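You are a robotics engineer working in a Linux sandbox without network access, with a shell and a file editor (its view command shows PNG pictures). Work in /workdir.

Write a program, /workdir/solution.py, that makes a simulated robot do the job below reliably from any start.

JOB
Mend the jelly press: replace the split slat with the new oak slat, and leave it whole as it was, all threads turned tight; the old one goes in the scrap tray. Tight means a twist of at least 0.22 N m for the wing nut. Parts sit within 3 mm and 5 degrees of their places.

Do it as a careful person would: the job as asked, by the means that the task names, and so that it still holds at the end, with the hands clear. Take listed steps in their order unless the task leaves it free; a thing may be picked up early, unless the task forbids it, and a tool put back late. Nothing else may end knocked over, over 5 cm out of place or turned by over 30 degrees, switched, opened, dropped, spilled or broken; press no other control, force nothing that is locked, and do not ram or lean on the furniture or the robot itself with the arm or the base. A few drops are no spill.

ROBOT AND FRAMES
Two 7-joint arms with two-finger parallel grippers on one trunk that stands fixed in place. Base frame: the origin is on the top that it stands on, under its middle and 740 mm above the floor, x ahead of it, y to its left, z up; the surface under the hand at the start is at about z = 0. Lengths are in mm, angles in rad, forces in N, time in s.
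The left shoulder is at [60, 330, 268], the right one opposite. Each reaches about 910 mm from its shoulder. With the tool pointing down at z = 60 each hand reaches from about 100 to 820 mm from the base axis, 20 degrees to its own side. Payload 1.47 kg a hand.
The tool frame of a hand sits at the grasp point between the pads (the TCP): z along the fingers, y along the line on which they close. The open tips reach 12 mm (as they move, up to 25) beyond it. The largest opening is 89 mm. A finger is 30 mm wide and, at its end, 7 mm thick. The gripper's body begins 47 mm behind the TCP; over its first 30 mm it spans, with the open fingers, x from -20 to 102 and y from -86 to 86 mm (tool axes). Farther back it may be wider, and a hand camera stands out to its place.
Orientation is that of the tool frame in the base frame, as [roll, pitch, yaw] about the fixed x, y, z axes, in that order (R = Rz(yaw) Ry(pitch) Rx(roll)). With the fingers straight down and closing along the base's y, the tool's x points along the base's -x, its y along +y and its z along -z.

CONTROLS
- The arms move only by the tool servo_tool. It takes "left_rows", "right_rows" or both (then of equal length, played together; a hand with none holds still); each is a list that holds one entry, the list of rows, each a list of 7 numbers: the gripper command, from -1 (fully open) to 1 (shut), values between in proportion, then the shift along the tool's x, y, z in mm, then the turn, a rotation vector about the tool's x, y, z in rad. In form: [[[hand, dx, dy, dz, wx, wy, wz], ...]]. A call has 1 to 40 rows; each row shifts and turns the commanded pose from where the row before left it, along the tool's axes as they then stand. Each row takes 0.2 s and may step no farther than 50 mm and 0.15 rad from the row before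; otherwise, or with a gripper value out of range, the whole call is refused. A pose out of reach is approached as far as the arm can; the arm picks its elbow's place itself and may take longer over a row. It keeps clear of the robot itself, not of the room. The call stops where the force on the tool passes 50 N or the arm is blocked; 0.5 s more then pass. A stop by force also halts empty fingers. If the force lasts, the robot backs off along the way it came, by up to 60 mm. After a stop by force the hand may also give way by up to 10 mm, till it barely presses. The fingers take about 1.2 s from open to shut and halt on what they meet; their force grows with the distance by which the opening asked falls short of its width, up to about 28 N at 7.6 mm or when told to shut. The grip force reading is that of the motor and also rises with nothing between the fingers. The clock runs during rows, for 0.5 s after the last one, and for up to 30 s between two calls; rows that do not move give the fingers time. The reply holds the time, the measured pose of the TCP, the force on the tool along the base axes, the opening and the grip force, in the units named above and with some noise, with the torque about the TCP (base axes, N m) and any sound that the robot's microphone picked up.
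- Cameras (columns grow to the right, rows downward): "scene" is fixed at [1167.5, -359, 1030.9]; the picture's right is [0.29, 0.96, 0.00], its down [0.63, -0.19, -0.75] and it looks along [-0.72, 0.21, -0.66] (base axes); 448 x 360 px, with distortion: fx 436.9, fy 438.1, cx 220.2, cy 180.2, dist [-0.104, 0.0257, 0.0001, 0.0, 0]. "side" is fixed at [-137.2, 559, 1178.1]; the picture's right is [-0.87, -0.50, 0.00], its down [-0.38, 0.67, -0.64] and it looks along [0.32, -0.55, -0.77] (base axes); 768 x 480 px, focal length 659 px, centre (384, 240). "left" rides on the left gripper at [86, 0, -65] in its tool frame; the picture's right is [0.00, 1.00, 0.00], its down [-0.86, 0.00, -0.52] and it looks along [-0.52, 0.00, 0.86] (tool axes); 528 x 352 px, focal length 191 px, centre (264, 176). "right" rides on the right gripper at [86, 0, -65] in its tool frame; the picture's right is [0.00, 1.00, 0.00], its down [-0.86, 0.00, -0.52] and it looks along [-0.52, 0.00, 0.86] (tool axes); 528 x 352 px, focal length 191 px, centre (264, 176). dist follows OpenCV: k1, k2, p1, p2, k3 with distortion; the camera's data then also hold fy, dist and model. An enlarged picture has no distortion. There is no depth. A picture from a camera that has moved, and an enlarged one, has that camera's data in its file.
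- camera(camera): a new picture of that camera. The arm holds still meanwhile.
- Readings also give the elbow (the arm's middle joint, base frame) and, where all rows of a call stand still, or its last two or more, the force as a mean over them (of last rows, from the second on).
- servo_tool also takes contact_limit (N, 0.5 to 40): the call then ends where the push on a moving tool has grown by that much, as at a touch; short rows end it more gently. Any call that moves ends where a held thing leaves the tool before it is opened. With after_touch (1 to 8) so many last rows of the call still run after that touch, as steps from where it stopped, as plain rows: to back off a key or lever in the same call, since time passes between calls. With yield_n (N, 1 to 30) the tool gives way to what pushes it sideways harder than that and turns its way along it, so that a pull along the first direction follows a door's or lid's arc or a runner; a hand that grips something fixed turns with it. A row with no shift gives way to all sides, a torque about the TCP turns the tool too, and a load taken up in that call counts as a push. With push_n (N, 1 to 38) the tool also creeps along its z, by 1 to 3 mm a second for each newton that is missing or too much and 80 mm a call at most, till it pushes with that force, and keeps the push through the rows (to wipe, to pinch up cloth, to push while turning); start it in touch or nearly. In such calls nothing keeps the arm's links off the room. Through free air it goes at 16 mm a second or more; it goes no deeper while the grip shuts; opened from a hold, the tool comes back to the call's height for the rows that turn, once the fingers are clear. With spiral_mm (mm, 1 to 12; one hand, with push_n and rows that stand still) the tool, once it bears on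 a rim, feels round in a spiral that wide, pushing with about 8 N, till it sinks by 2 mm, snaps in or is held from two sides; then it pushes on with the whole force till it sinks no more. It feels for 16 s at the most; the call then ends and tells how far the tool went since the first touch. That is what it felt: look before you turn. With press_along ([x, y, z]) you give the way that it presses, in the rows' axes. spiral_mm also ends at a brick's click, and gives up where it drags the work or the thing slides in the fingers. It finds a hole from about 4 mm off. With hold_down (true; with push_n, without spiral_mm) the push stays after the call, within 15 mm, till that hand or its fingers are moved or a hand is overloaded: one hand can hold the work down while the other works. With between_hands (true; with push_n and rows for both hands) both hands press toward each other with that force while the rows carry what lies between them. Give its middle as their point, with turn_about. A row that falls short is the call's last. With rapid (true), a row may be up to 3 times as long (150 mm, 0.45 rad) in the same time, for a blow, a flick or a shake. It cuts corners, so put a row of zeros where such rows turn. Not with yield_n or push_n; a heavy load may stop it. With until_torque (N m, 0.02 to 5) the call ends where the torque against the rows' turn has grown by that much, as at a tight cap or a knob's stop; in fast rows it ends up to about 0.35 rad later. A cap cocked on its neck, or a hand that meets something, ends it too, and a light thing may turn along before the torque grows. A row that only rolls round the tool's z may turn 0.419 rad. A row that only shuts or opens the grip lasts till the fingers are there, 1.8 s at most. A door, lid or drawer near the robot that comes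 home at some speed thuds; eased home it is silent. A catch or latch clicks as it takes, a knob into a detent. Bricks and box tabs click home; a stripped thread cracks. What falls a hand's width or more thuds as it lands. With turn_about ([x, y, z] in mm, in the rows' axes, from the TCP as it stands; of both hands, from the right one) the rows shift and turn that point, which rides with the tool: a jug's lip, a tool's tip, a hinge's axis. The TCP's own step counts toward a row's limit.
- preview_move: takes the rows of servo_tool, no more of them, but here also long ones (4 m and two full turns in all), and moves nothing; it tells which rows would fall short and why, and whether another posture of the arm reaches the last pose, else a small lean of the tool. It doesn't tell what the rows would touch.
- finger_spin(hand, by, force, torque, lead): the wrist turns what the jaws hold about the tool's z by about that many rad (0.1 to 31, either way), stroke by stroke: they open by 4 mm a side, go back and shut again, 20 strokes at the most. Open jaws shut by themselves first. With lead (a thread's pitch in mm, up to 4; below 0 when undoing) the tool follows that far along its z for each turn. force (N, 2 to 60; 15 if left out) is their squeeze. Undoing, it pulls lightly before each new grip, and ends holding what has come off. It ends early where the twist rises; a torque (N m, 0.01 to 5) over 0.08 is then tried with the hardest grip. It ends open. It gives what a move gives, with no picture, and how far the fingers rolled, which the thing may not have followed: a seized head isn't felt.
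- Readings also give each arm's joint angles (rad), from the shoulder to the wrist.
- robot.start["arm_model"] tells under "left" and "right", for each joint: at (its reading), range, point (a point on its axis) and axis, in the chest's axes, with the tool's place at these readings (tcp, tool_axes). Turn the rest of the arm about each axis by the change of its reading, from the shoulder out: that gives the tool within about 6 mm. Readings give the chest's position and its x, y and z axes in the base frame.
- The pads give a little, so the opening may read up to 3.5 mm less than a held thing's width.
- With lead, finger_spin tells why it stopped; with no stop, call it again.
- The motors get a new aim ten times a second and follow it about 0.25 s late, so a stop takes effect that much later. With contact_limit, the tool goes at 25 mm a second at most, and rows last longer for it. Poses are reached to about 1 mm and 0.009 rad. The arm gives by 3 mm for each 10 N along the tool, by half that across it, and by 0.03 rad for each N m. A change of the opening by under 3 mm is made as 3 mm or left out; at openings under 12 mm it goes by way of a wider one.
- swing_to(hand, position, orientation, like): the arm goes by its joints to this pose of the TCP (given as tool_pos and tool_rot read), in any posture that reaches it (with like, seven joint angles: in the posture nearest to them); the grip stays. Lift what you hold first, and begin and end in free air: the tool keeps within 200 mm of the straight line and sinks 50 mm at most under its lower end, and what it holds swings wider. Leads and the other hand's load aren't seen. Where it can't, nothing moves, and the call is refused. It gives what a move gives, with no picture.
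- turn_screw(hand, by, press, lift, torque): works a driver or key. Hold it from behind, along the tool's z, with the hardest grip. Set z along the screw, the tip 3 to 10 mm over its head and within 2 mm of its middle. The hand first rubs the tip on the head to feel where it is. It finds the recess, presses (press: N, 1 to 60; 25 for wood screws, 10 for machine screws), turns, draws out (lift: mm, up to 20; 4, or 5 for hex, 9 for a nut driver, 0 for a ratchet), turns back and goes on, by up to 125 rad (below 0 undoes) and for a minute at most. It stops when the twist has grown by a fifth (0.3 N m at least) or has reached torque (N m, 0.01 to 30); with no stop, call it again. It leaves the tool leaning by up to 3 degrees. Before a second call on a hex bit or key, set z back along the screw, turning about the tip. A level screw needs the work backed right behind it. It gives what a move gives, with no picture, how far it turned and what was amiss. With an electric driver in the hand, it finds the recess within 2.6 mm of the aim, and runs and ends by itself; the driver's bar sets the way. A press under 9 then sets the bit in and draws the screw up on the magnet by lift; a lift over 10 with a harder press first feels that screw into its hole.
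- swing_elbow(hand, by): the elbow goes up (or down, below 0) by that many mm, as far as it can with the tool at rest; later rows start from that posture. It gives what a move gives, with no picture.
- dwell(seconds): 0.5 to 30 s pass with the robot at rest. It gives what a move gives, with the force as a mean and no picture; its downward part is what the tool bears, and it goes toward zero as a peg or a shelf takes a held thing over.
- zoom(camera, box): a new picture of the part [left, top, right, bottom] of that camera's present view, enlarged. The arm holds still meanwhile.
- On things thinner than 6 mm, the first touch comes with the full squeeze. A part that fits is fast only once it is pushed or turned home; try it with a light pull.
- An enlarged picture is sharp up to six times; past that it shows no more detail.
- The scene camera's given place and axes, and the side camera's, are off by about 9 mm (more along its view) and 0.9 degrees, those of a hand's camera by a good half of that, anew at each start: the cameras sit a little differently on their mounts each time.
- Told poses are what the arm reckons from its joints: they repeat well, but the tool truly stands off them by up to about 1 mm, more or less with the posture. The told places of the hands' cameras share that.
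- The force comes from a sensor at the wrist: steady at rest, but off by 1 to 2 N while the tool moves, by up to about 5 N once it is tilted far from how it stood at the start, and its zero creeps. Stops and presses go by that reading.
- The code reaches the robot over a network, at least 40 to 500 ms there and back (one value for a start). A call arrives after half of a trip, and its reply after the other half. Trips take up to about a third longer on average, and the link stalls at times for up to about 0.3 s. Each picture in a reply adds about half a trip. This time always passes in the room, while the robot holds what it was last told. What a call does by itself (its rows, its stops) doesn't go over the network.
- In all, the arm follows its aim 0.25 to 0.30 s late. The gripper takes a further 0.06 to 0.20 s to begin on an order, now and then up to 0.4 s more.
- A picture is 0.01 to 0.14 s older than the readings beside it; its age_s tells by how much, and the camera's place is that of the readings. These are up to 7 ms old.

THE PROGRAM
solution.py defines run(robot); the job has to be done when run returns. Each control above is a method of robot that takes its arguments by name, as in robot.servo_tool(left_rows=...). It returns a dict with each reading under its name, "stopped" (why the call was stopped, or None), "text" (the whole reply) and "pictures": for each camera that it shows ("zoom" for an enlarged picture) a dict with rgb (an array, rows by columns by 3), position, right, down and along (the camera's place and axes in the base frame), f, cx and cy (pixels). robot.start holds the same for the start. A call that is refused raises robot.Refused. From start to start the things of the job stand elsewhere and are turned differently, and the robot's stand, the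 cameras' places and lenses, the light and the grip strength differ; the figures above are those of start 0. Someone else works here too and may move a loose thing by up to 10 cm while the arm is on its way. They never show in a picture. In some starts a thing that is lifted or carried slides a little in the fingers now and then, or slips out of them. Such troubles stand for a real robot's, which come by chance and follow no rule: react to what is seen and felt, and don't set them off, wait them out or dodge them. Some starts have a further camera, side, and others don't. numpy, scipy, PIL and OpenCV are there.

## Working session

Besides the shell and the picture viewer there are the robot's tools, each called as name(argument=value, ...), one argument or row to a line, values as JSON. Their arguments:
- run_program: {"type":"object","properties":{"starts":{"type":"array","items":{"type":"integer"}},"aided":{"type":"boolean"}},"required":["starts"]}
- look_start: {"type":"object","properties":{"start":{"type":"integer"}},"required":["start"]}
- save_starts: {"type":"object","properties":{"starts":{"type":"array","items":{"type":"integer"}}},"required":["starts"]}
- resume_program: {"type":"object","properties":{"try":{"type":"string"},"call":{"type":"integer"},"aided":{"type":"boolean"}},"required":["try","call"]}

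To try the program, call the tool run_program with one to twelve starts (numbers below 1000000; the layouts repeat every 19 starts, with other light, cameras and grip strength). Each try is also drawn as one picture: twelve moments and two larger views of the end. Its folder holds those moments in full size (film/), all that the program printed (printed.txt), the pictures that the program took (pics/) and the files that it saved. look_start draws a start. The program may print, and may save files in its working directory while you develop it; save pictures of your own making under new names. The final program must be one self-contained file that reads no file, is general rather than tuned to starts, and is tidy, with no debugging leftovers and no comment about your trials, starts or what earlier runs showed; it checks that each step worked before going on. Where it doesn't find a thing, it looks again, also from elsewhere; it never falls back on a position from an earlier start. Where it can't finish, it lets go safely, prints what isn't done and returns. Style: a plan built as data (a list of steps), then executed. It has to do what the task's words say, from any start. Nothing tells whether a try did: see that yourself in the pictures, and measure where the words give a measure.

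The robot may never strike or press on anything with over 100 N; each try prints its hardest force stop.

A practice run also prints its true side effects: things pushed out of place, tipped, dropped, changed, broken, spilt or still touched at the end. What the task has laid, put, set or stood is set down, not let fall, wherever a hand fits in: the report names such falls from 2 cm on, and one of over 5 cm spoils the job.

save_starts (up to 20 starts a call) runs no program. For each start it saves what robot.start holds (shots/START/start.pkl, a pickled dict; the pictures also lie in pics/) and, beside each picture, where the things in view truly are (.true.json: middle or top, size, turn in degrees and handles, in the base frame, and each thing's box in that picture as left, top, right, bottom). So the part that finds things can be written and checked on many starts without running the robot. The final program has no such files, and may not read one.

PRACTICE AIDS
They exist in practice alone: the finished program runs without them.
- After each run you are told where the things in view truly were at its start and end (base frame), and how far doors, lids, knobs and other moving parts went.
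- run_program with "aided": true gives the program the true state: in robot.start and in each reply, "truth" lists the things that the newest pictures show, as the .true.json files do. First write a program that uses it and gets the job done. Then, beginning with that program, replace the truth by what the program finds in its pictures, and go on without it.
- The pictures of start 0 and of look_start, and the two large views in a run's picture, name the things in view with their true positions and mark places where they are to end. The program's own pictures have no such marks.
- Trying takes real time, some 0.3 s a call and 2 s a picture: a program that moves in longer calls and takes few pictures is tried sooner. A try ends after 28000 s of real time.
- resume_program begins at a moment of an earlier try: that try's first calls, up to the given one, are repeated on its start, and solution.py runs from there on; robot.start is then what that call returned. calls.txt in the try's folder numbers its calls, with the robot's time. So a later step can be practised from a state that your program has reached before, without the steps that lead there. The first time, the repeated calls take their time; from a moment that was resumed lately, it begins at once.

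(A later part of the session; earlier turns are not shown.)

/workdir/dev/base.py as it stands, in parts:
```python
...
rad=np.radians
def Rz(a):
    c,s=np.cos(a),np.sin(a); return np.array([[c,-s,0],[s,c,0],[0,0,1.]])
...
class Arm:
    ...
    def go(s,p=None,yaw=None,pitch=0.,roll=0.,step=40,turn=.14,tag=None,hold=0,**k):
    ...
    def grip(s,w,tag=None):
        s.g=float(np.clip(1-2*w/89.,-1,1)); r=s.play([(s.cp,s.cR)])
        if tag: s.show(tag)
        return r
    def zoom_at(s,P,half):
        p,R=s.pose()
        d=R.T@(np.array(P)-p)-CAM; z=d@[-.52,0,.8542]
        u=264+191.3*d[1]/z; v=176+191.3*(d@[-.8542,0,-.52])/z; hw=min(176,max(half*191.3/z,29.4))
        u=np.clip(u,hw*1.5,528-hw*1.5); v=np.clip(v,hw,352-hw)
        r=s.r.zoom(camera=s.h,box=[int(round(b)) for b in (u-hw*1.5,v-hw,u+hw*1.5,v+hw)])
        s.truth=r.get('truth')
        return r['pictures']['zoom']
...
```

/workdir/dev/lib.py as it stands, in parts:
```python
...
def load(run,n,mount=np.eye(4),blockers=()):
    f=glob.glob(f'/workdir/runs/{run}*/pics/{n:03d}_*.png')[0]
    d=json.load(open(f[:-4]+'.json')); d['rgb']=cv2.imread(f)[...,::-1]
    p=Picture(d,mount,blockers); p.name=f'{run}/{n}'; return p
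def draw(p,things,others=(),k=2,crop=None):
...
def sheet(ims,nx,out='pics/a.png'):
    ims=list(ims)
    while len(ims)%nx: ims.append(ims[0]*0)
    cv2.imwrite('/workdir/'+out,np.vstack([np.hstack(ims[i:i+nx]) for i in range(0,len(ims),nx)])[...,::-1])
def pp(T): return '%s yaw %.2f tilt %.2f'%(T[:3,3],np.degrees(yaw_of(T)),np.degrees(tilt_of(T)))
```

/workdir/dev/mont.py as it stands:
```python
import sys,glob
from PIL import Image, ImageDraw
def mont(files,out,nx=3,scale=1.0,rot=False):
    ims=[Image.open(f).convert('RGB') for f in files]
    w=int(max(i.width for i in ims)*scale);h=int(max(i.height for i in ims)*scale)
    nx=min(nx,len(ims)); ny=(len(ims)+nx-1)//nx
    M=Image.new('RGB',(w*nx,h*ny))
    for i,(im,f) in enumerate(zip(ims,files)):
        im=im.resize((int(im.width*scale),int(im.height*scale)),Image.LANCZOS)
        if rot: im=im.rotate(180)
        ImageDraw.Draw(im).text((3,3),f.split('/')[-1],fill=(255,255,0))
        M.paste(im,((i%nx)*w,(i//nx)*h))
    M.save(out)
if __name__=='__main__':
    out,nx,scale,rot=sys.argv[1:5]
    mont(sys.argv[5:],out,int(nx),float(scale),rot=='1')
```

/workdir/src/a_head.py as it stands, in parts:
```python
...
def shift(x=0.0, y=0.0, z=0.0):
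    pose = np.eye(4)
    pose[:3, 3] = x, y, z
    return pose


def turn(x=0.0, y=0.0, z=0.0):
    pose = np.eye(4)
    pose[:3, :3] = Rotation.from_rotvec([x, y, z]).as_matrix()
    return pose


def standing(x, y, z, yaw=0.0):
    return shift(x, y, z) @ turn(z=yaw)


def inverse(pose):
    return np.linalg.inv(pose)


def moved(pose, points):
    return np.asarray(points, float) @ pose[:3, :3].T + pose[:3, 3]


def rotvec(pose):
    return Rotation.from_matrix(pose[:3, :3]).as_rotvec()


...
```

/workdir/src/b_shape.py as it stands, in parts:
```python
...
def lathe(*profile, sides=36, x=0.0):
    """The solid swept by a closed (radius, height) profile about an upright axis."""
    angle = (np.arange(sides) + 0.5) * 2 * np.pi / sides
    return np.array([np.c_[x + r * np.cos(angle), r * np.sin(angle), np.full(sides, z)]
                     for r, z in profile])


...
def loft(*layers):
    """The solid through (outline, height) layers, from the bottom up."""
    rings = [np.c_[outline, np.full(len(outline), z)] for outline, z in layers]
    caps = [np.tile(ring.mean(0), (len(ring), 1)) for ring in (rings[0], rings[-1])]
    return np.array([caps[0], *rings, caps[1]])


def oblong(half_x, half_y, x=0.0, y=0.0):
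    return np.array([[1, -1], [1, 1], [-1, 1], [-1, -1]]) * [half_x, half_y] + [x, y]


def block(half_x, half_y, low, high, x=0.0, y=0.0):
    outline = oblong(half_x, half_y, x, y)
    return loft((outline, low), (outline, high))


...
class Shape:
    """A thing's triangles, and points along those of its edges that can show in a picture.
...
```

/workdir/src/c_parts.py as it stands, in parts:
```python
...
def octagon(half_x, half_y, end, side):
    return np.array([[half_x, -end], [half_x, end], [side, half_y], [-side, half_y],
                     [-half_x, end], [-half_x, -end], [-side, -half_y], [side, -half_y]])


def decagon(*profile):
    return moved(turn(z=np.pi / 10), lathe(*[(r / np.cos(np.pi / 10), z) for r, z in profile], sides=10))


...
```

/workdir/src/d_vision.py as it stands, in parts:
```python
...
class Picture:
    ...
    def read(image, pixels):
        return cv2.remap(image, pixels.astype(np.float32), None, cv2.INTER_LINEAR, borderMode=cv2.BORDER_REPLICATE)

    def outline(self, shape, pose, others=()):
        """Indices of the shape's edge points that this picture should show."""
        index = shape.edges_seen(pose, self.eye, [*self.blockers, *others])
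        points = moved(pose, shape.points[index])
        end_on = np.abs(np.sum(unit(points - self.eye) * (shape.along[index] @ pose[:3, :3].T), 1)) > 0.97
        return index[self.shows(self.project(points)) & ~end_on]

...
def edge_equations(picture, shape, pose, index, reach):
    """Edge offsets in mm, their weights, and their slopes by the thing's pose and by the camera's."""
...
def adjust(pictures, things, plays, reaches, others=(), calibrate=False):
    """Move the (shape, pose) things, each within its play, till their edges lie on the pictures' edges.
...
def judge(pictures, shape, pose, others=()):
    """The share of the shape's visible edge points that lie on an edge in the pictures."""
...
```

View /workdir/pics/a.png

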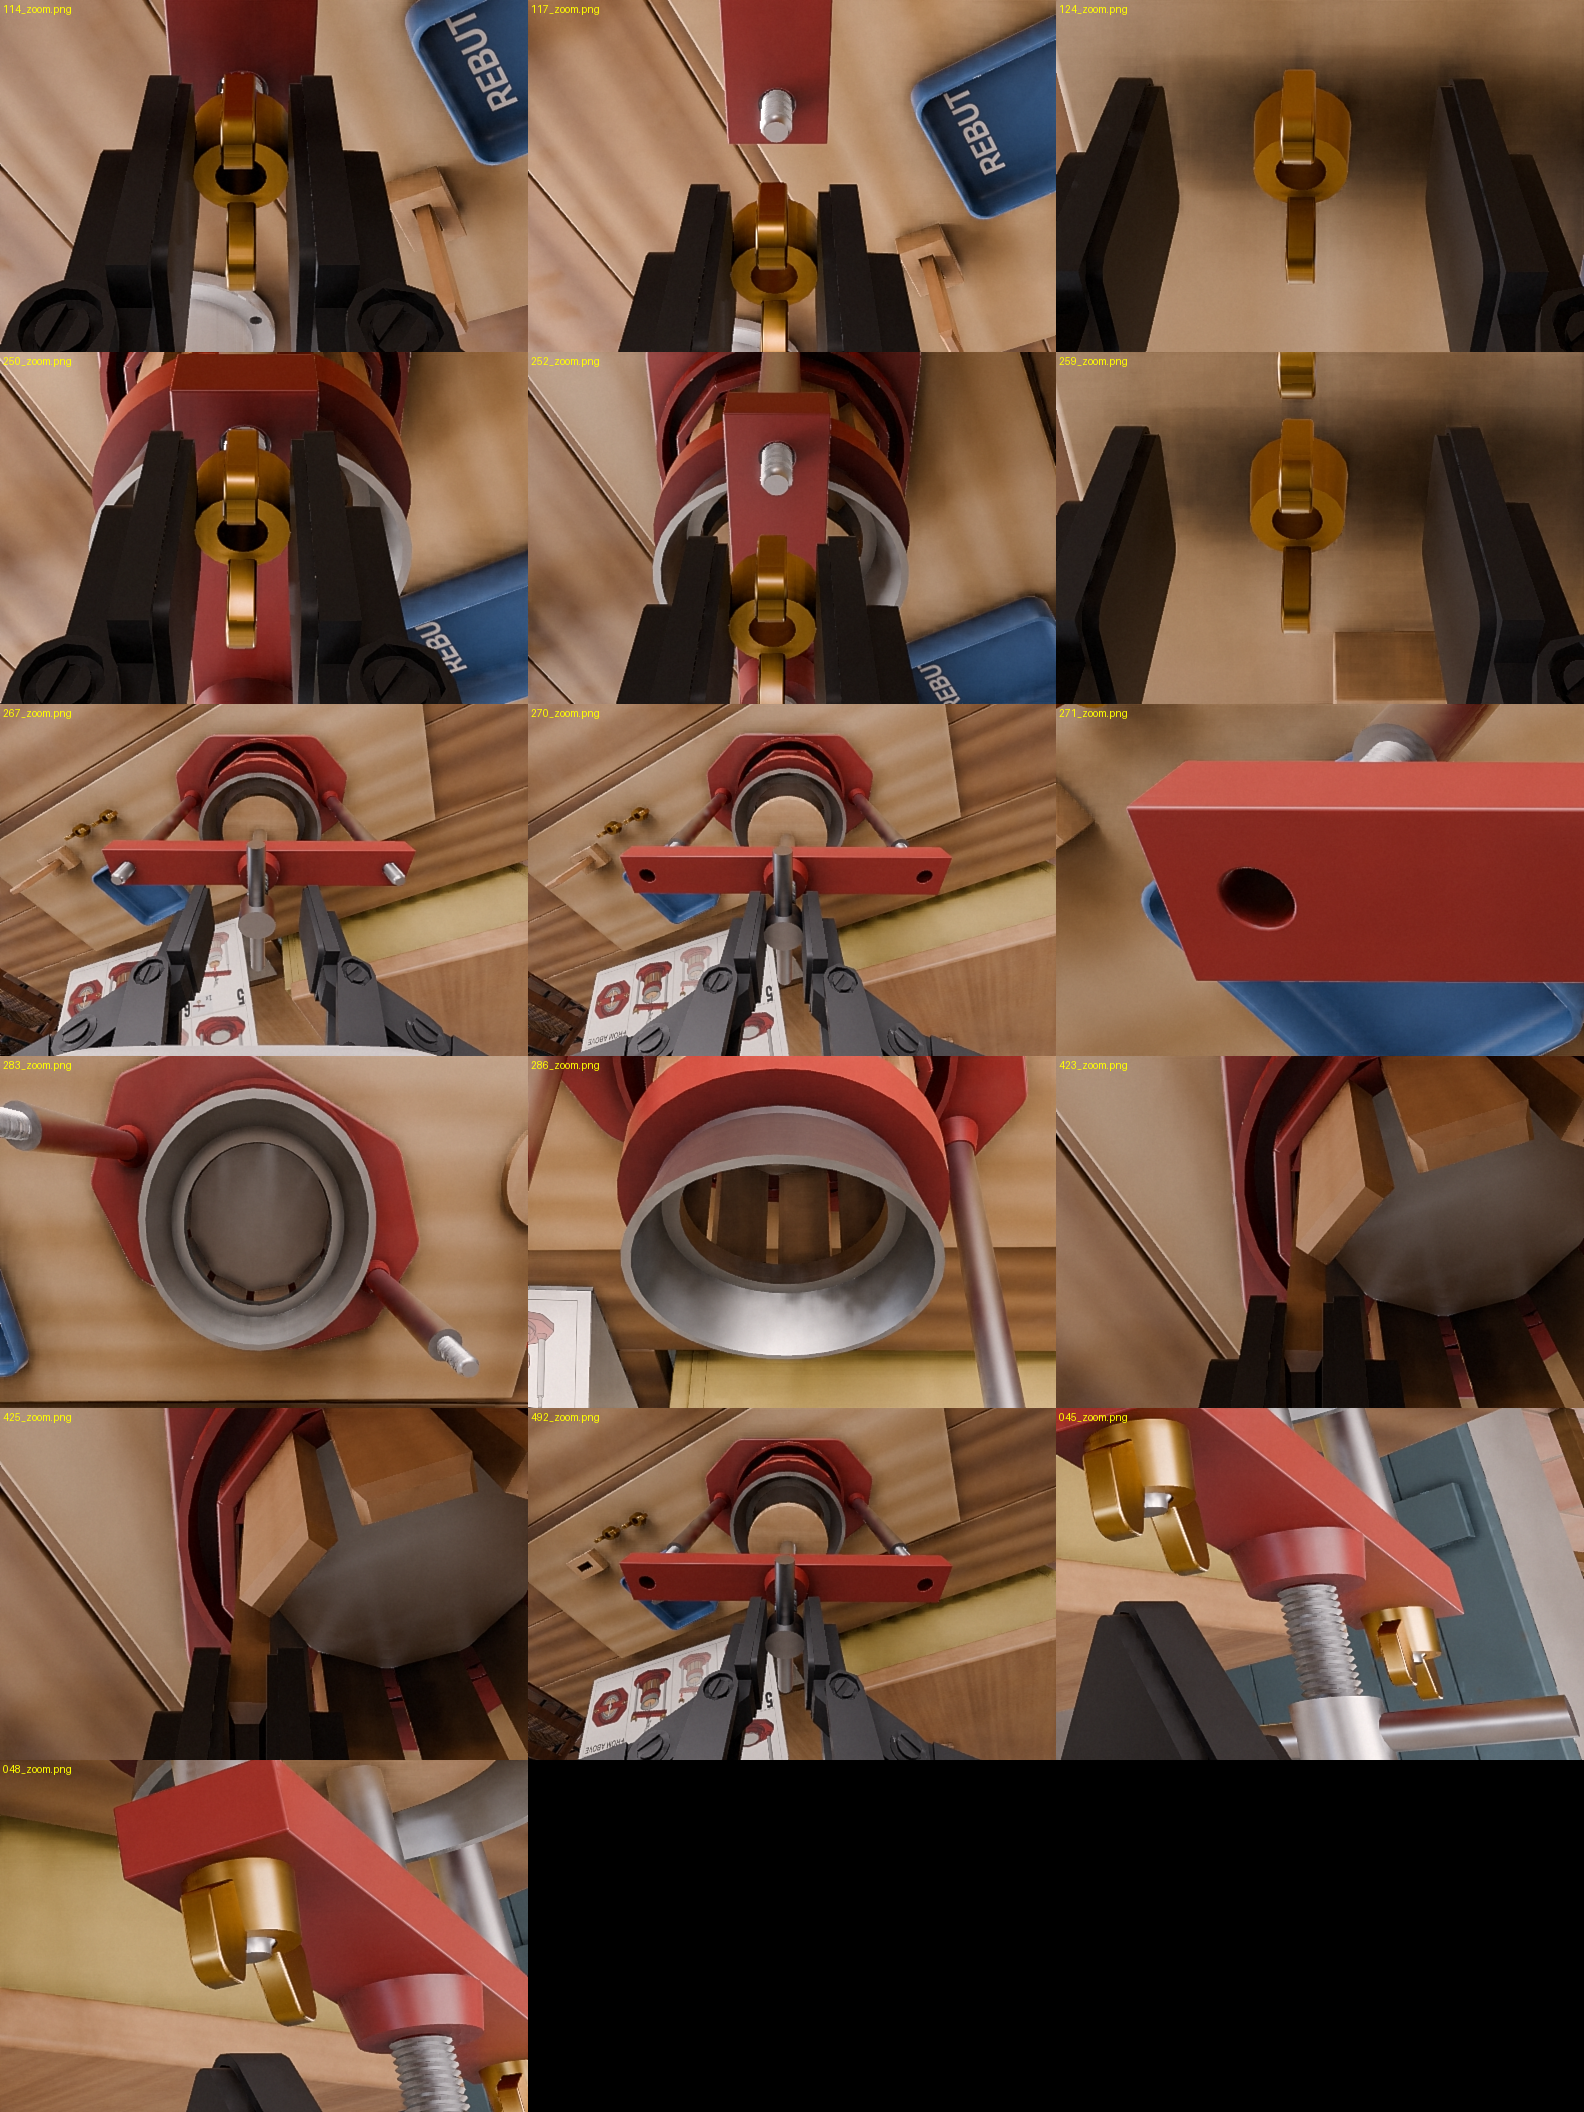

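```bash
cd /workdir; cat > dev/dims.py <<'E'
exec(open('/workdir/dev/lib.py').read())
D=dict(bx=105,by=72,bend=22,bside=48,bt=12,rimo=66,rimi=63,rimz=22,deco=55,deci=50.5,decz=36,footr=9,footz=22,postr=6.5,
 ybx=100,yby=13,hole=5,boss0=14,boss1=12,bossz=78,hubr=9,hub0=100,hubz=116,rodr=4,rodz=108,rodl=40,plr=33,plz=10,
 nr=9,nr0=9,nh=11,bore=4.2,wt=2.4,w1x=5.5,w1z=11,w2x=12,w2z=21.5,w3x=17,w3z=22,w4x=19,w4z=19,w5x=17,w5z=9,w6x=9,w6z=2,
 cro=52,cri=49,cz=35,cfo=46.5,cfi=43.5,cfz=10,cin=36,csp=39,csz=7,
 ho=57,hi=40,hz=17,hl=12,hsk=54,tipr=3,tipz=193,
 sx=11,sy=4,sz=80,sc=2.5,scz=3.5,sr=46, kx=19,ky=12,kz=14,ksx=12,ksy=5, flo=41.5,floz=36,dvx=11.6,dvz=36)
def m_base(d): return Shape([loft((octagon(d['bx'],d['by'],d['bend'],d['bside']),0),(octagon(d['bx'],d['by'],d['bend'],d['bside']),d['bt'])),
   lathe((d['rimi'],d['bt']),(d['rimo'],d['bt']),(d['rimo'],d['rimz']),(d['rimi'],d['rimz'])),
   decagon((d['deci'],d['bt']),(d['deco'],d['bt']),(d['deco'],d['decz']),(d['deci'],d['decz'])),
   decagon((0,d['bt']),(d['flo'],d['bt']),(d['flo'],d['floz']),(0,d['floz'])),
   *[s for x in (-87,87) for s in (rod(d['footr'],d['bt'],d['footz'],x=x),rod(d['postr'],d['footz'],167,x=x),lathe((0,190),(4,190),(4,192),(d['tipr'],d['tipz']),(0,d['tipz']),sides=24,x=x))]],
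   [rod(4,167,190,x=x,sides=8) for x in (-87,87)],spacing=1e3 if d.get('fix') else 3)
def m_yoke(d): return Shape([block(d['ybx'],d['yby'],54,66),lathe((0,66),(d['boss0'],66),(d['boss1'],d['bossz']),(0,d['bossz'])),rod(d['hubr'],d['hub0'],d['hubz']),
   moved(shift(z=d['rodz'])@turn(x=np.pi/2),rod(d['rodr'],-d['rodl'],d['rodl'])),rod(d['plr'],0,d['plz'],36),*[rod(d['hole'],65.9,66.05,x=x) for x in (-87,87)]],[rod(6,10,100,8)])
def m_nut(d):
    o=np.array([(d[f'w{i}x'],d[f'w{i}z']) for i in (6,5,4,3,2,1)])
    return Shape([lathe((d['bore'],0),(d['nr0'],0),(d['nr'],d['nh']),(d['bore'],d['nh']),sides=24),*[moved(turn(z=a)@turn(x=np.pi/2),loft((o,-d['wt']),(o,d['wt']))) for a in (0,np.pi)]],spacing=1.5)
def m_collar(d): return Shape([lathe((d['cin'],0),(d['csp'],0),(d['csp'],d['csz']),(d['cfo'],d['csz']),(d['cfo'],d['cfz']),(d['cro'],d['cz']),(d['cri'],d['cz']),(d['cfi'],d['cfz']),(d['cin'],d['cfz']))],spacing=4)
def m_hoop(d): return Shape([lathe((d['hsk'],0),(d['ho'],0),(d['ho'],d['hz']),(d['hi'],d['hz']),(d['hi'],d['hl']),(51,d['hl']))],spacing=4)
def m_slat(d): return Shape([loft((oblong(d['sx'],d['sy']),0),(oblong(d['sx'],d['sy']),d['sz']-d['scz']),(oblong(d['sx'],d['sy']-d['sc']),d['sz']))],spacing=2)
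def m_holder(d):
    o,i=oblong(d['kx'],d['ky']),oblong(d['ksx'],d['ksy'])
    return Shape([np.array([np.c_[a,np.full(4,z)] for a,z in ((i,0),(o,0),(o,d['kz']),(i,d['kz']))])],spacing=2)
def fitdims(views,maker,keys,reaches=(2.5,1.5,1,.6,.5),prior=2.):
    # views: (picture, pose, others)
    for reach in reaches:
        s0=maker(D); J=[]
        for k in keys:
            for e in (1e-4,-1e-4):
                s1=maker({**D,k:D[k]+e})
                if len(s1.points)==len(s0.points): J.append((s1.points-s0.points)/e); break
            else: J.append(s0.points*0)
        J=np.array(J); A=np.eye(len(keys))/prior**2; b=np.zeros(len(keys))
        for p,T,oth in views:
            idx=p.outline(s0,T,oth)
            if not len(idx): continue
            off,w,bp,_=edge_equations(p,s0,T,idx,reach)
            j=np.einsum('kni,ni->nk',J[:,idx]@T[:3,:3].T,bp[:,:3]); A+=(j.T*w)@j; b+=j.T@(w*off)
        st=np.linalg.solve(A,b)*1.3
        for k,v in zip(keys,st): D[k]=float(D[k]+v)
    print(' '.join('%s=%.2f(%.2f)'%(k,D[k],s) for k,s in zip(keys,np.sqrt(np.diag(np.linalg.inv(A))))))
if os.path.exists('/workdir/dev/D.json'): D.update(json.load(open('/workdir/dev/D.json')))
def saveD(): json.dump(D,open('/workdir/dev/D.json','w'))
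def hand_block(p,w=89):
    tool=p.told@inverse(CAM_NOM)
    return [(fingers(w),tool)]
CAM_NOM=shift(86,0,-65); CAM_NOM[:3,:3]=np.c_[[0,1,0],[-.8542,0,-.52],[-.52,0,.8542]]
def fingers(w):
    tip=12+np.sqrt(55**2-(w/2-9)**2)-42.04; S=[block(40,60,-120,-44)]
    for s in (-1,1):
        S+=[block(16,4.5,tip-50,tip+1,y=s*(w/2+3.5)),block(11,9,tip-62,tip-9,y=s*(w/2+8)),
            loft((oblong(17,30,y=s*42),-48),(oblong(17,14,y=s*(w/2+16)),tip-32))]
    return Shape([],S)
E
cat > dev/t1.py <<'E'
exec(open('/workdir/dev/dims.py').read())
ns=[6,7,8,9,11,12,14,15,17,18,19,20,23,24,25,26,29,30,31,32,34,35,37,38,44,45,46,48]
P=[load('012',n) for n in ns]
for p in P: p.blockers=hand_block(p)
big=[p for p,n in zip(P,ns) if n in (6,11,17,23,29,34,44)]
B=standing(295.1,52.4,12,deg(-115.2))
t=time.time()
Y=Shape([block(100,13,54,66),rod(9,100,116)])
(T,),M=adjust(big,[(Y,B@shift(z=113))],[ON_LEVEL],(8,6,4,3,2,1.5,1,.6),calibrate=True)
print(time.time()-t,pp(T),M[:3,3],rotvec(M)*1e3,judge(big,Y,T)[1:])
for p in P: p.camera=p.told@M
B=T@shift(z=-113)
def things(): return [(m_base(D),B),(m_yoke(D),B@shift(z=113)),(m_collar(D),B@shift(z=94)),(m_hoop(D),B@shift(z=84)),(m_nut(D),B@shift(87,0,179)),(m_nut(D),B@shift(-87,0,179))]
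np.savez('dev/cal0.npz',M=M,B=B)
sheet([draw(p,things(),k=1.5) for p,n in zip(P,ns) if n in (6,23,44,46,14,48)],2)
E
python dev/t1.py
```

```text
0.4079906940460205 [295.17  53.64 125.  ] yaw -115.20 tilt 0.00 [ 4.02  1.73 -0.46] [-2.49 -1.09 -6.05] (np.float64(0.41526894158473104), 1719)
```

View /workdir/pics/a.png

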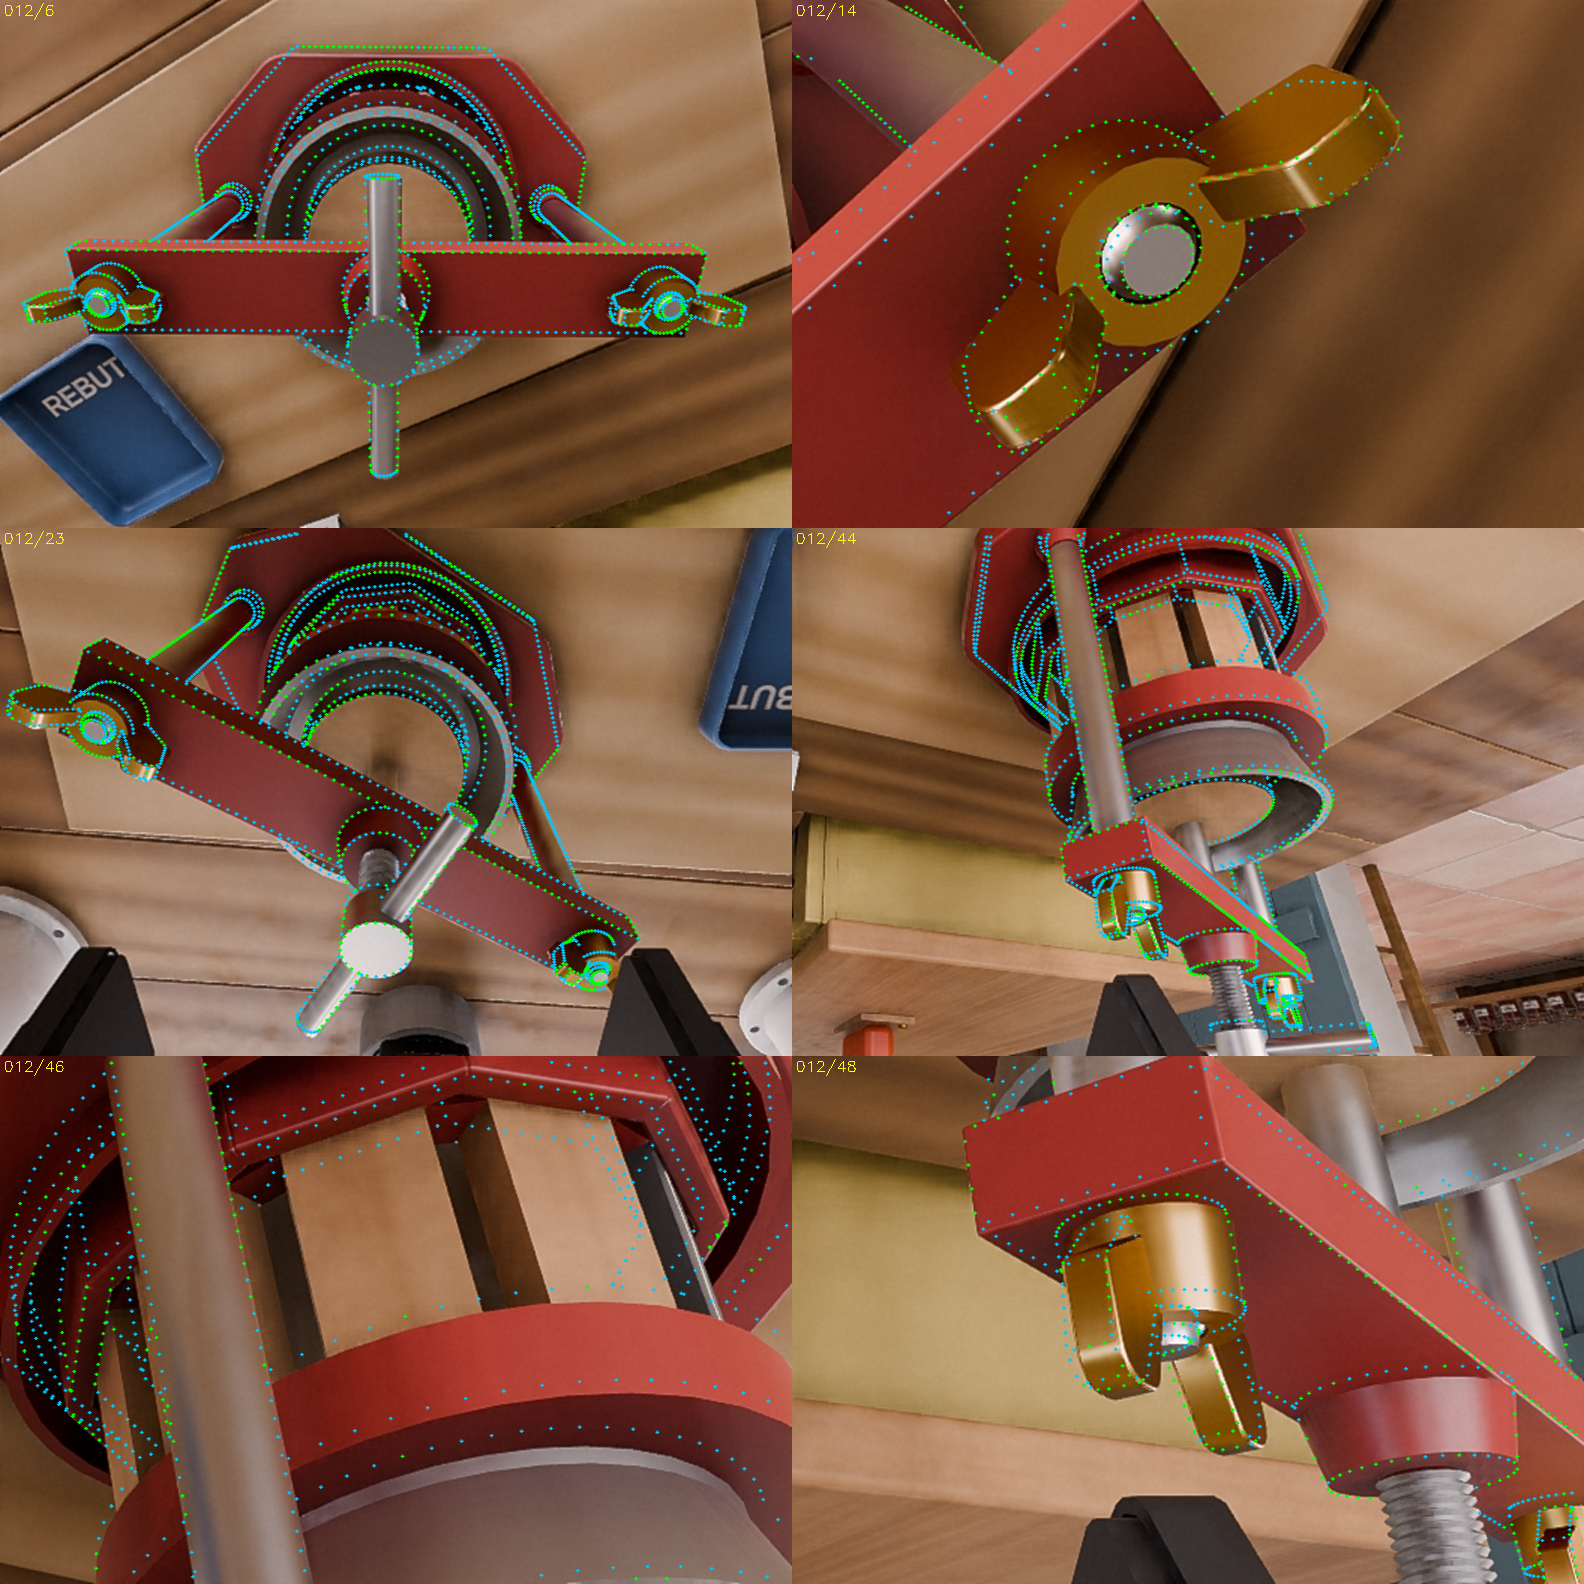

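```bash
cd /workdir; cat >> dev/dims.py <<'E'
def joint(views,poses,keys,M,reaches,prior=2.,cal=True,plays={},verbose=True):
    # views: (picture,[(maker,posekey,offset)]); poses: dict
    pk=list(poses); nk=len(keys); n=nk+6*len(pk)+6
    st=np.r_[np.full(nk,prior),np.concatenate([plays.get(k,ON_LEVEL) for k in pk]),MOUNT_PLAY if cal else [1e-9]*6]**-2.
    for reach in reaches:
        S={};JJ={}
        for mk in {m for _,L in views for m,_,_ in L}:
            s0=S[mk]=mk(D); J=[]
            for k in keys:
                for e in (1e-4,-1e-4):
                    s1=mk({**D,k:D[k]+e})
                    if len(s1.points)==len(s0.points): J.append((s1.points-s0.points)/e); break
                else: J.append(s0.points*0)
            JJ[mk]=np.array(J)
        A=np.diag(st); b=np.zeros(n); hit=cnt=0
        for p,L in views:
            p.camera=p.told@M
            th=[(S[m],poses[k]@o) for m,k,o in L]
            for i,(m,k,o) in enumerate(L):
                s0,T=th[i]; idx=p.outline(s0,T,th[:i]+th[i+1:])
                if not len(idx): continue
                off,w,bp,bc=edge_equations(p,s0,T,idx,reach)
                j=np.zeros((len(idx),n)); j[:,:nk]=np.einsum('kni,ni->nk',JJ[m][:,idx]@T[:3,:3].T,bp[:,:3])
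                bp[:,3:]+=np.cross(T[:3,3]-poses[k][:3,3],bp[:,:3])
                c=nk+6*pk.index(k); j[:,c:c+6]=bp; j[:,-6:]=bc
                A+=(j.T*w)@j; b+=j.T@(w*off); hit+=(w>0).sum(); cnt+=len(w)
        x=np.linalg.solve(A,b)*1.4
        for k,v in zip(keys,x): D[k]=float(D[k]+v)
        for i,k in enumerate(pk):
            c=x[nk+6*i:nk+6*i+6]; o=poses[k][:3,3]; poses[k]=shift(*(o+c[:3]))@turn(*c[3:])@shift(*-o)@poses[k]
        M=M@shift(*x[-6:-3])@turn(*x[-3:])
    for p,L in views: p.camera=p.told@M
    print(' '.join('%s=%.2f(%.2f)'%(k,D[k],s) for k,s in zip(keys,np.sqrt(np.diag(np.linalg.inv(A))))))
    print('hit %.2f'%(hit/cnt),'M',M[:3,3],rotvec(M)*1e3)
    if verbose:
        for k in pk: print(' ',k,pp(poses[k]))
    return M
def show(views,poses,names,nx=2,k=1.5):
    sheet([draw(p,[(m(D),poses[kk]@o) for m,kk,o in L],k=k) for p,L in views if p.name in names],nx)
E
cat > dev/t1.py <<'E'
exec(open('/workdir/dev/dims.py').read())
ns=[6,7,8,9,11,12,14,15,17,18,19,20,23,24,25,26,29,30,31,32,34,35,37,38,44,45,46,48]
P=[load('012',n) for n in ns]
for p in P: p.blockers=hand_block(p)
c=np.load('dev/cal0.npz'); M=c['M']; poses={'B':c['B']}
D.update(yby=14,by=68,bside=58,nh=10,hub0=98,rodz=107,bend=20)
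L=[(m_yoke,'B',shift(z=113)),(m_nut,'B',shift(87,0,179)),(m_nut,'B',shift(-87,0,179))]
ky='yby boss0 boss1 bossz hubr hub0 rodr rodz nr nr0 nh bore wt w1x w1z w2x w2z w3x w3z w4x w4z w5x w5z w6x w6z'.split()
M=joint([(p,L) for p in P],poses,ky,M,(2.5,2,1.5,1.2,1,.8,.6,.6))
L+=[(m_base,'B',shift()),(m_collar,'B',shift(z=94)),(m_hoop,'B',shift(z=84))]
V=[(p,L) for p in P]
M=joint(V,poses,'by bend bside bt rimo rimi rimz footr footz postr tipr cro cri cfo plr plz ho'.split(),M,(4,3,2,1.5,1.2,1),cal=False)
np.savez('dev/cal0.npz',M=M,B=poses['B']); saveD()
show(V,poses,['012/6','012/14','012/44','012/46'])
E
time python dev/t1.py
```

```text
yby=13.95(0.02) boss0=14.00(0.05) boss1=12.04(0.04) bossz=76.83(0.08) hubr=9.08(0.03) hub0=99.12(0.32) rodr=3.82(0.03) rodz=109.33(0.08) nr=8.06(0.03) nr0=8.94(0.04) nh=12.29(0.07) bore=4.31(0.03) wt=2.36(0.02) w1x=5.98(0.31) w1z=11.41(0.71) w2x=10.93(0.07) w2z=22.00(0.11) w3x=17.22(0.09) w3z=22.09(0.11) w4x=18.70(0.10) w4z=19.51(0.41) w5x=18.81(0.09) w5z=8.64(0.14) w6x=6.40(1.81) w6z=2.84(0.86)
hit 0.85 M [ 3.6   3.27 -0.73] [ 8.11  0.67 -3.96]
  B [295.13  54.13  12.  ] yaw -115.30 tilt 0.00
by=70.38(0.05) bend=15.17(0.62) bside=62.05(0.19) bt=12.08(0.23) rimo=65.60(0.05) rimi=65.78(0.04) rimz=25.98(0.23) footr=10.49(0.07) footz=27.79(0.30) postr=6.89(0.02) tipr=3.05(0.02) cro=52.15(0.03) cri=48.88(0.03) cfo=43.96(0.12) plr=33.02(0.04) plz=9.95(0.10) ho=56.84(0.04)
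hit 0.81 M [ 3.6   3.27 -0.73] [ 8.11  0.67 -3.96]
  B [295.16  54.21  12.  ] yaw -115.30 tilt 0.00
real	0m19.087s
user	0m31.348s
sys	0m0.255s
```

View /workdir/pics/a.png

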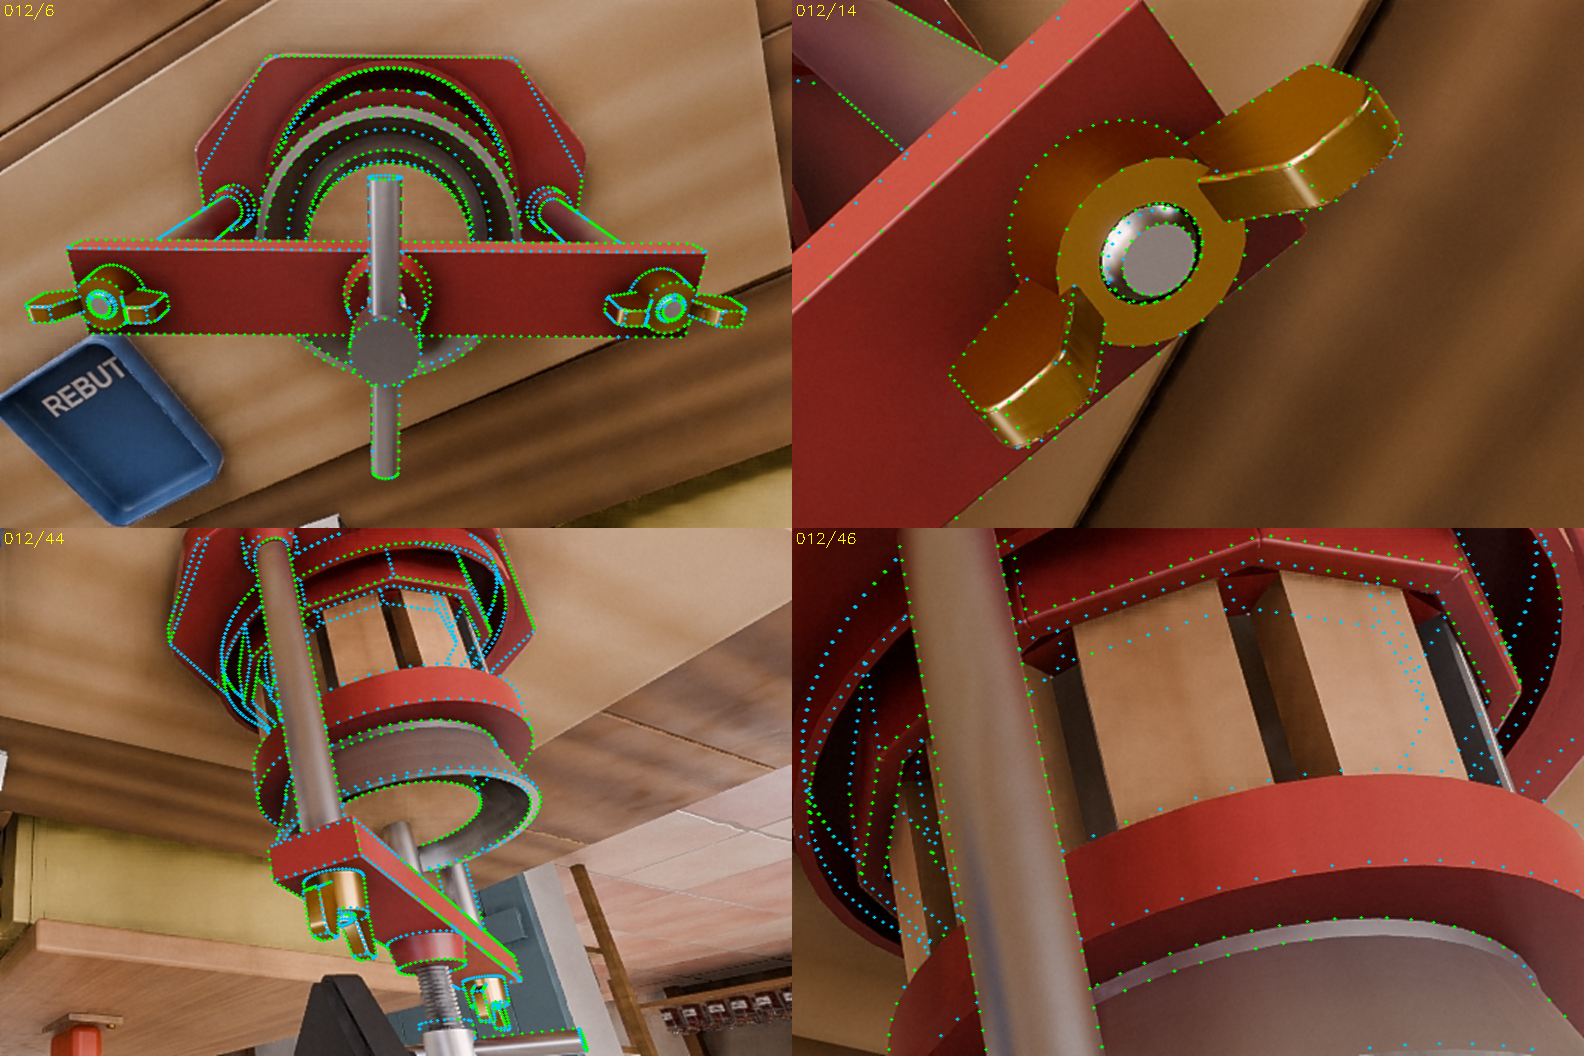

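```bash
cd /workdir; cat dev/ex9.py | head -60; sed -n '335,365p' runs/010_start0/calls.txt | cut -c1-150; head -c 1800 runs/010_start0/printed.txt
```

```text
C=np.array([295.1,52.4,0]); YAW=rad(-115.2); U=Rz(YAW)@[1,0,0]; V=Rz(YAW)@[0,1,0]
CP=np.array([505.,60,0]); HP=np.array([505.,185,0])
NP=[np.array([230.5,-150.1,12]),np.array([229.8,-199.6,12])]
YP=np.array([269.2,245.1,12])
def run(robot):
    l=Arm(robot,'left'); a=Arm(robot,'right')
    T=np.array([346.,-180,16]); pt=rad(-68)
    G=T+[0,-38,0]
    a.go(G+Z*230,rad(-90)); a.go(G+Z*150,pitch=pt,tag='pitched'); a.go(G+Z*50,pitch=pt,tag='low'); robot.zoom(camera='side',box=[310,190,470,290])
    a.shift(-Z*20,step=.8,contact_limit=3,tag='set'); robot.zoom(camera='side',box=[310,190,470,290]); truth(robot,'split slat')
    a.grip(13); a.grip(24); robot.zoom(camera='side',box=[310,190,470,290]); truth(robot,'split slat')
    a.shift(Z*120); a.go(G+Z*230)
    S=np.array([252.6,-266.6,0])
    a.go(S+Z*200,rad(-89)); a.go(S+Z*130); a.fine(S+Z*120); a.zoom_at(S+Z*70,40); a.shift(-Z*18,step=4,contact_limit=4); a.grip(0,'new'); a.zoom_at(S+Z*70,40)
    a.shift(Z*20,step=3,contact_limit=8,hold=2,tag='lift'); a.shift(Z*200); truth(robot,'oak slat')
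    G=C-V*46
    a.go(G+Z*320,YAW); a.go(G+Z*220); a.zoom_at(G+Z*150,50); a.go(G+Z*200); a.fine(G+Z*200); a.go(G+Z*140,step=10,contact_limit=4); a.fine(G+Z*138); a.zoom_at(G+Z*60,50)
    a.shift(-Z*26,step=.8,contact_limit=4,tag='insert'); a.zoom_at(G+Z*60,50); a.grip(22); truth(robot,'oak slat'); a.shift(Z*170,step=20)
    # hoop
    a.go(HP+[-46.4,-.8,280],rad(-90)); a.grip(38); a.go(HP+[-46.4,-.8,60]); a.fine(HP+[-46.4,-.8,55]); a.shift(-Z*25,step=4,contact_limit=5); a.grip(0,'hoop'); a.shift(Z*250)
    G=C-V*47.2
    a.go(G+Z*280,YAW); a.go(G+Z*150); a.fine(G+Z*145); truth(robot,'cage hoop'); a.shift(-Z*24,step=.8,contact_limit=5,tag='hoop on'); a.grip(38); truth(robot,'cage hoop'); a.shift(Z*160,step=20)
    ro=rad(11); ax=np.array([np.sin(ro),0,-np.cos(ro)])
    G=CP+[-48.1,.7,39.5]
    a.go(G+Z*250,rad(-90)); a.grip(26); a.go(G-ax*40,roll=ro); a.fine(G-ax*25,roll=ro); a.shift(ax*25,step=4,contact_limit=5); a.grip(0,'collar'); a.shift(Z*250)
    G=C-V*48.5
    a.go(G+Z*290,YAW,roll=ro); a.go(G+Z*165,roll=ro); a.fine(G+Z*160,roll=ro); truth(robot,'filling collar'); a.shift(-Z*20,step=.8,contact_limit=4,tag='collar on'); a.grip(26); truth(robot,'cage hoop','filling collar'); a.shift(Z*160,step=20)
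    a.go(YP+Z*300,rad(-90)); a.grip(46); a.go(YP+Z*160); a.fine(YP+Z*150); a.shift(-Z*23.5,step=4,contact_limit=5); a.grip(0,'yoke'); a.shift(Z*215)
    a.go(C+Z*350,YAW+np.pi/2); a.go(C+Z*290); a.fine(C+Z*282); truth(robot,'press yoke'); a.zoom_at(C+Z*220,110); a.shift(-Z*35,step=.8,contact_limit=7,tag='yoke on'); a.zoom_at(C+Z*200,110); a.grip(46); truth(robot,'press yoke','jelly press base'); a.shift(Z*60)
    P=NP[0]; N=C+U*87
    a.go(P+Z*290,rad(-90)); a.go(P+Z*60); a.fine(P+Z*50); a.shift(-Z*22,step=4,contact_limit=5); a.grip(0,'nut'); a.shift(Z*260)
    a.go(N+Z*290,YAW); a.go(N+Z*245); a.fine(N+Z*238); truth(robot,'wing nut'); a.shift(-Z*16,step=.8,contact_limit=3,tag='nut on'); a.zoom_at(N+Z*210,30)
335 536.0 s servo_tool
336 537.5 s servo_tool
337 537.8 s zoom
338 542.0 s servo_tool
339 542.3 s zoom
340 542.8 s camera
341 544.2 s servo_tool
342 545.4 s servo_tool
343 545.7 s zoom
344 546.2 s camera
345 547.8 s servo_tool
346 550.5 s servo_tool
347 552.1 s servo_tool
348 553.4 s servo_tool
349 554.4 s servo_tool
350 555.4 s servo_tool
351 556.4 s servo_tool
352 557.4 s servo_tool
353 557.7 s zoom
354 559.7 s servo_tool
355 561.4 s servo_tool
356 561.7 s zoom
357 564.5 s servo_tool
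358 566.5 s servo_tool
359 566.8 s camera
360 569.7 s servo_tool
361 571.1 s servo_tool
362 571.4 s zoom
363 572.7 s servo_tool
364 573.7 s servo_tool
365 574.8 s servo_tool
pitched [ 345.6 -217.6  165.9] yaw -90.1 F [0.4, 0.6, -0.3] T [0.02, 0.01, 0.07] w 7.9 28.4 J7 -2.34  
low [ 346.1 -217.3   66.2] yaw -89.5 F [0.5, 0.8, -0.2] T [0.0, 0.02, 0.08] w 7.9 27.7 J7 -2.597  
set [ 345.5 -217.5   56. ] yaw -89.6 F [0.1, 0.6, 0.2] T [0.04, -0.01, 0.02] w 7.9 28.0 J7 -2.609 stopped in row 16 (right hand): the force on the tool changed by as much as 
new [ 252.6 -266.4  101.6] yaw -89.0 F [0.0, 0.6, -0.2] T [-0.08, 0.0, 0.01] w 7.9 28.0 J7 -1.215  
lift [ 252.7 -266.4  122.3] yaw -89.0 F [-0.1, 0.8, -0.4] T [-0.12, -0.02, 0.0] w 7.9 28.3 J7 -1.215  
   TRUE oak slat [253.0, -268.0, 273.0] -89.0 tilt 0 [232.0, 313.0]
   TRUE oak slat [250.0, 44.0, 68.0] -79.0 tilt 0 [28.0, 108.0]
   TRUE oak slat [264.0, 19.0, 68.0] -44.0 tilt 0 [28.0, 108.0]
   TRUE oak slat [289.0, 7.0, 68.0] -7.0 tilt 0 [28.0, 108.0]
   TRUE oak slat [317.0, 12.0, 68.0] 29.0 tilt 0 [28.0, 108.0]
   TRUE oak slat [337.0, 32.0, 68.0] 65.0 tilt 0 [28.0, 108.0]
   TRUE oak slat [340.0, 61.0, 68.0] 101.0 tilt 0 [28.0, 108.0]
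   TRUE oak slat [327.0, 86.0, 68.0] 137.0 tilt 0 [28.0, 108.0]
   TRUE oak slat [301.0, 98.0, 68.0] 173.0 tilt 0 [28.0, 108.0]
   TRUE oak slat [273.0, 92.0, 68.0] -151.0 tilt 0 [28.0, 108.0]
insert [253.9  72.1 137.7] yaw -115.6 F [0.3, 0.7, 0.2] T [-0.07, 0.02, 0.0] w 7.9 28.1 J7 0.045 stopped in row 3 (right hand): the force on the tool changed by as much as  
   TRUE oak slat [251.0, 72.0, 88.0] -116.0 tilt 6 [47.0, 128.0]
   TRUE oak slat [250.0, 44.0, 68.0] -79.0 tilt 0 [28.0, 108.0]
   TRUE oak slat [264.0, 19.0, 68.0] -44.0 tilt 0 [28.0, 108.0]
   TRUE oak slat [289.0, 7.0, 68.0] -7.0 tilt 0 [28.0, 108.0]
   TRUE oak slat [317.0, 12.0, 68.0] 29.0 tilt 0 [28.0, 108.0]
   TRUE oak slat [337.0, 32.0, 68.0] 65.0 tilt 0 [28.0, 108.0]
   TRUE oak slat [340.0,
```

```bash
cd /workdir; cat > dev/ex13.py <<'E'
C=np.array([295.1,54.2,0]); YAW=rad(-115.3); U=Rz(YAW)@[1,0,0]; V=Rz(YAW)@[0,1,0]
CP=np.array([505.,60,0]); HP=np.array([505.,185,0]); YP=np.array([269.2,245.1,12]); S=np.array([252.6,-266.6,0])
def run(robot):
    a=Arm(robot,'right'); a.grip(89)
    a.go([320,-150,300]); a.go(C+Z*300,YAW+rad(90))
    for yw in (90,0,-60,-140):
        a.go(C+Z*250,YAW+rad(yw)); a.zoom_at(C+Z*50,100); a.zoom_at(C-V*46+Z*45,30); a.zoom_at(C+U*87+Z*195,25)
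    a.go(C+Z*300,YAW+rad(90))
    G=C-V*46
    for back,z,pt in ((40,150,0.),(60,110,.3),(-25,160,-.5)):
        a.go(G-V*back+Z*z,YAW+rad(90),pt); a.zoom_at(G+Z*45,28); a.zoom_at(C+Z*60,80)
    a.go(G+Z*320,rad(-90))
    for yw in (0,-90,-200):
        a.go(S+Z*200,rad(yw)); a.go(S+Z*140); a.zoom_at(S+Z*50,50); a.zoom_at([346,-180,25],75); a.zoom_at([230,-199.6,20],25); a.go(S+Z*200)
    a.go(S+Z*330,rad(-90)); a.go(YP+Z*330)
    for yw in (-90,0): a.go(YP+Z*190,rad(yw)); a.zoom_at(YP+Z*60,100)
    a.go(YP+Z*330)
    for yw in (0,-90): a.go([470,120,330],rad(yw)); a.go([470,120,160],rad(yw)); a.zoom_at(CP+Z*20,60); a.zoom_at(HP+Z*10,60); a.go([470,120,330])
E
cat dev/base.py dev/ex13.py > solution.py
```

```text
(no output)
```

resume_program(
  try="010_start0",
  call=346,
  aided=true,
)

```text
start 0: the program ran to its end; ended at 646 s after 65 calls; force stops 0; side effects: none; picture: runs/014_start0/film.png
truly, at the start (base frame, mm): jelly press base middle [295.0, 53.0, 109.0], turned -115.0 degrees; oak slat middle [253.0, -267.0, 52.0], turned -89.0 degrees; oak slat middle [249.0, 44.0, 68.0], turned -79.0 degrees; oak slat middle [289.0, 7.0, 68.0], turned -7.0 degrees; oak slat middle [317.0, 12.0, 68.0], turned 29.0 degrees; oak slat middle [336.0, 33.0, 68.0], turned 65.0 degrees; oak slat middle [340.0, 61.0, 68.0], turned 101.0 degrees; oak slat middle [326.0, 86.0, 68.0], turned 137.0 degrees; oak slat middle [301.0, 98.0, 68.0], turned 173.0 degrees; oak slat middle [273.0, 93.0, 68.0], turned -151.0 degrees; cage hoop middle [295.0, 53.0, 104.0], turned -115.0 degrees; filling collar middle [295.0, 53.0, 123.0], turned -115.0 degrees; press yoke middle [295.0, 53.0, 183.0], turned -115.0 degrees; wing nut middle [332.0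, 131.0, 202.0], turned -115.0 degrees; wing nut middle [257.0, -26.0, 202.0], turned -115.0 degrees; split slat middle [253.0, 72.0, 68.0], turned -115.0 degrees
truly, at the end (base frame, mm): jelly press base middle [295.0, 52.0, 109.0], turned -115.0 degrees; oak slat middle [253.0, -267.0, 52.0], turned -89.0 degrees; oak slat middle [250.0, 44.0, 68.0], turned -79.0 degrees; oak slat middle [264.0, 19.0, 68.0], turned -44.0 degrees; oak slat middle [289.0, 7.0, 68.0], turned -7.0 degrees; oak slat middle [317.0, 12.0, 68.0], turned 29.0 degrees; oak slat middle [337.0, 32.0, 68.0], turned 65.0 degrees; oak slat middle [340.0, 61.0, 68.0], turned 101.0 degrees; oak slat middle [327.0, 86.0, 68.0], turned 137.0 degrees; oak slat middle [301.0, 98.0, 68.0], turned 173.0 degrees; oak slat middle [273.0, 92.0, 68.0], turned -151.0 degrees; cage hoop middle [506.0, 183.0, 9.0], turned -90.0 degrees; filling collar middle [505.0, 60.0, 18.0], turned -90.0 degrees; press yoke middle [270.0, 243.0, 70.0], turned -180.0 degrees; wing nut middle [229.0, -201.0, 23.0], turned 89.0 degrees; wing nut middle [230.0, -151.0, 23.0], turned -90.0 degrees
```

```bash
cd /workdir; ls runs/014_start0/pics | grep zoom.png | cut -c1-3 | tr '\n' ' '; python dev/mont.py pics/a.png 6 0.5 0 runs/014_start0/pics/*zoom.png
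```

```text
403 404 405 407 408 409 411 412 413 415 416 417 420 421 423 424 426 428 432 433 434 438 439 440 444 445 446 452 454 458 459 463 464 
```

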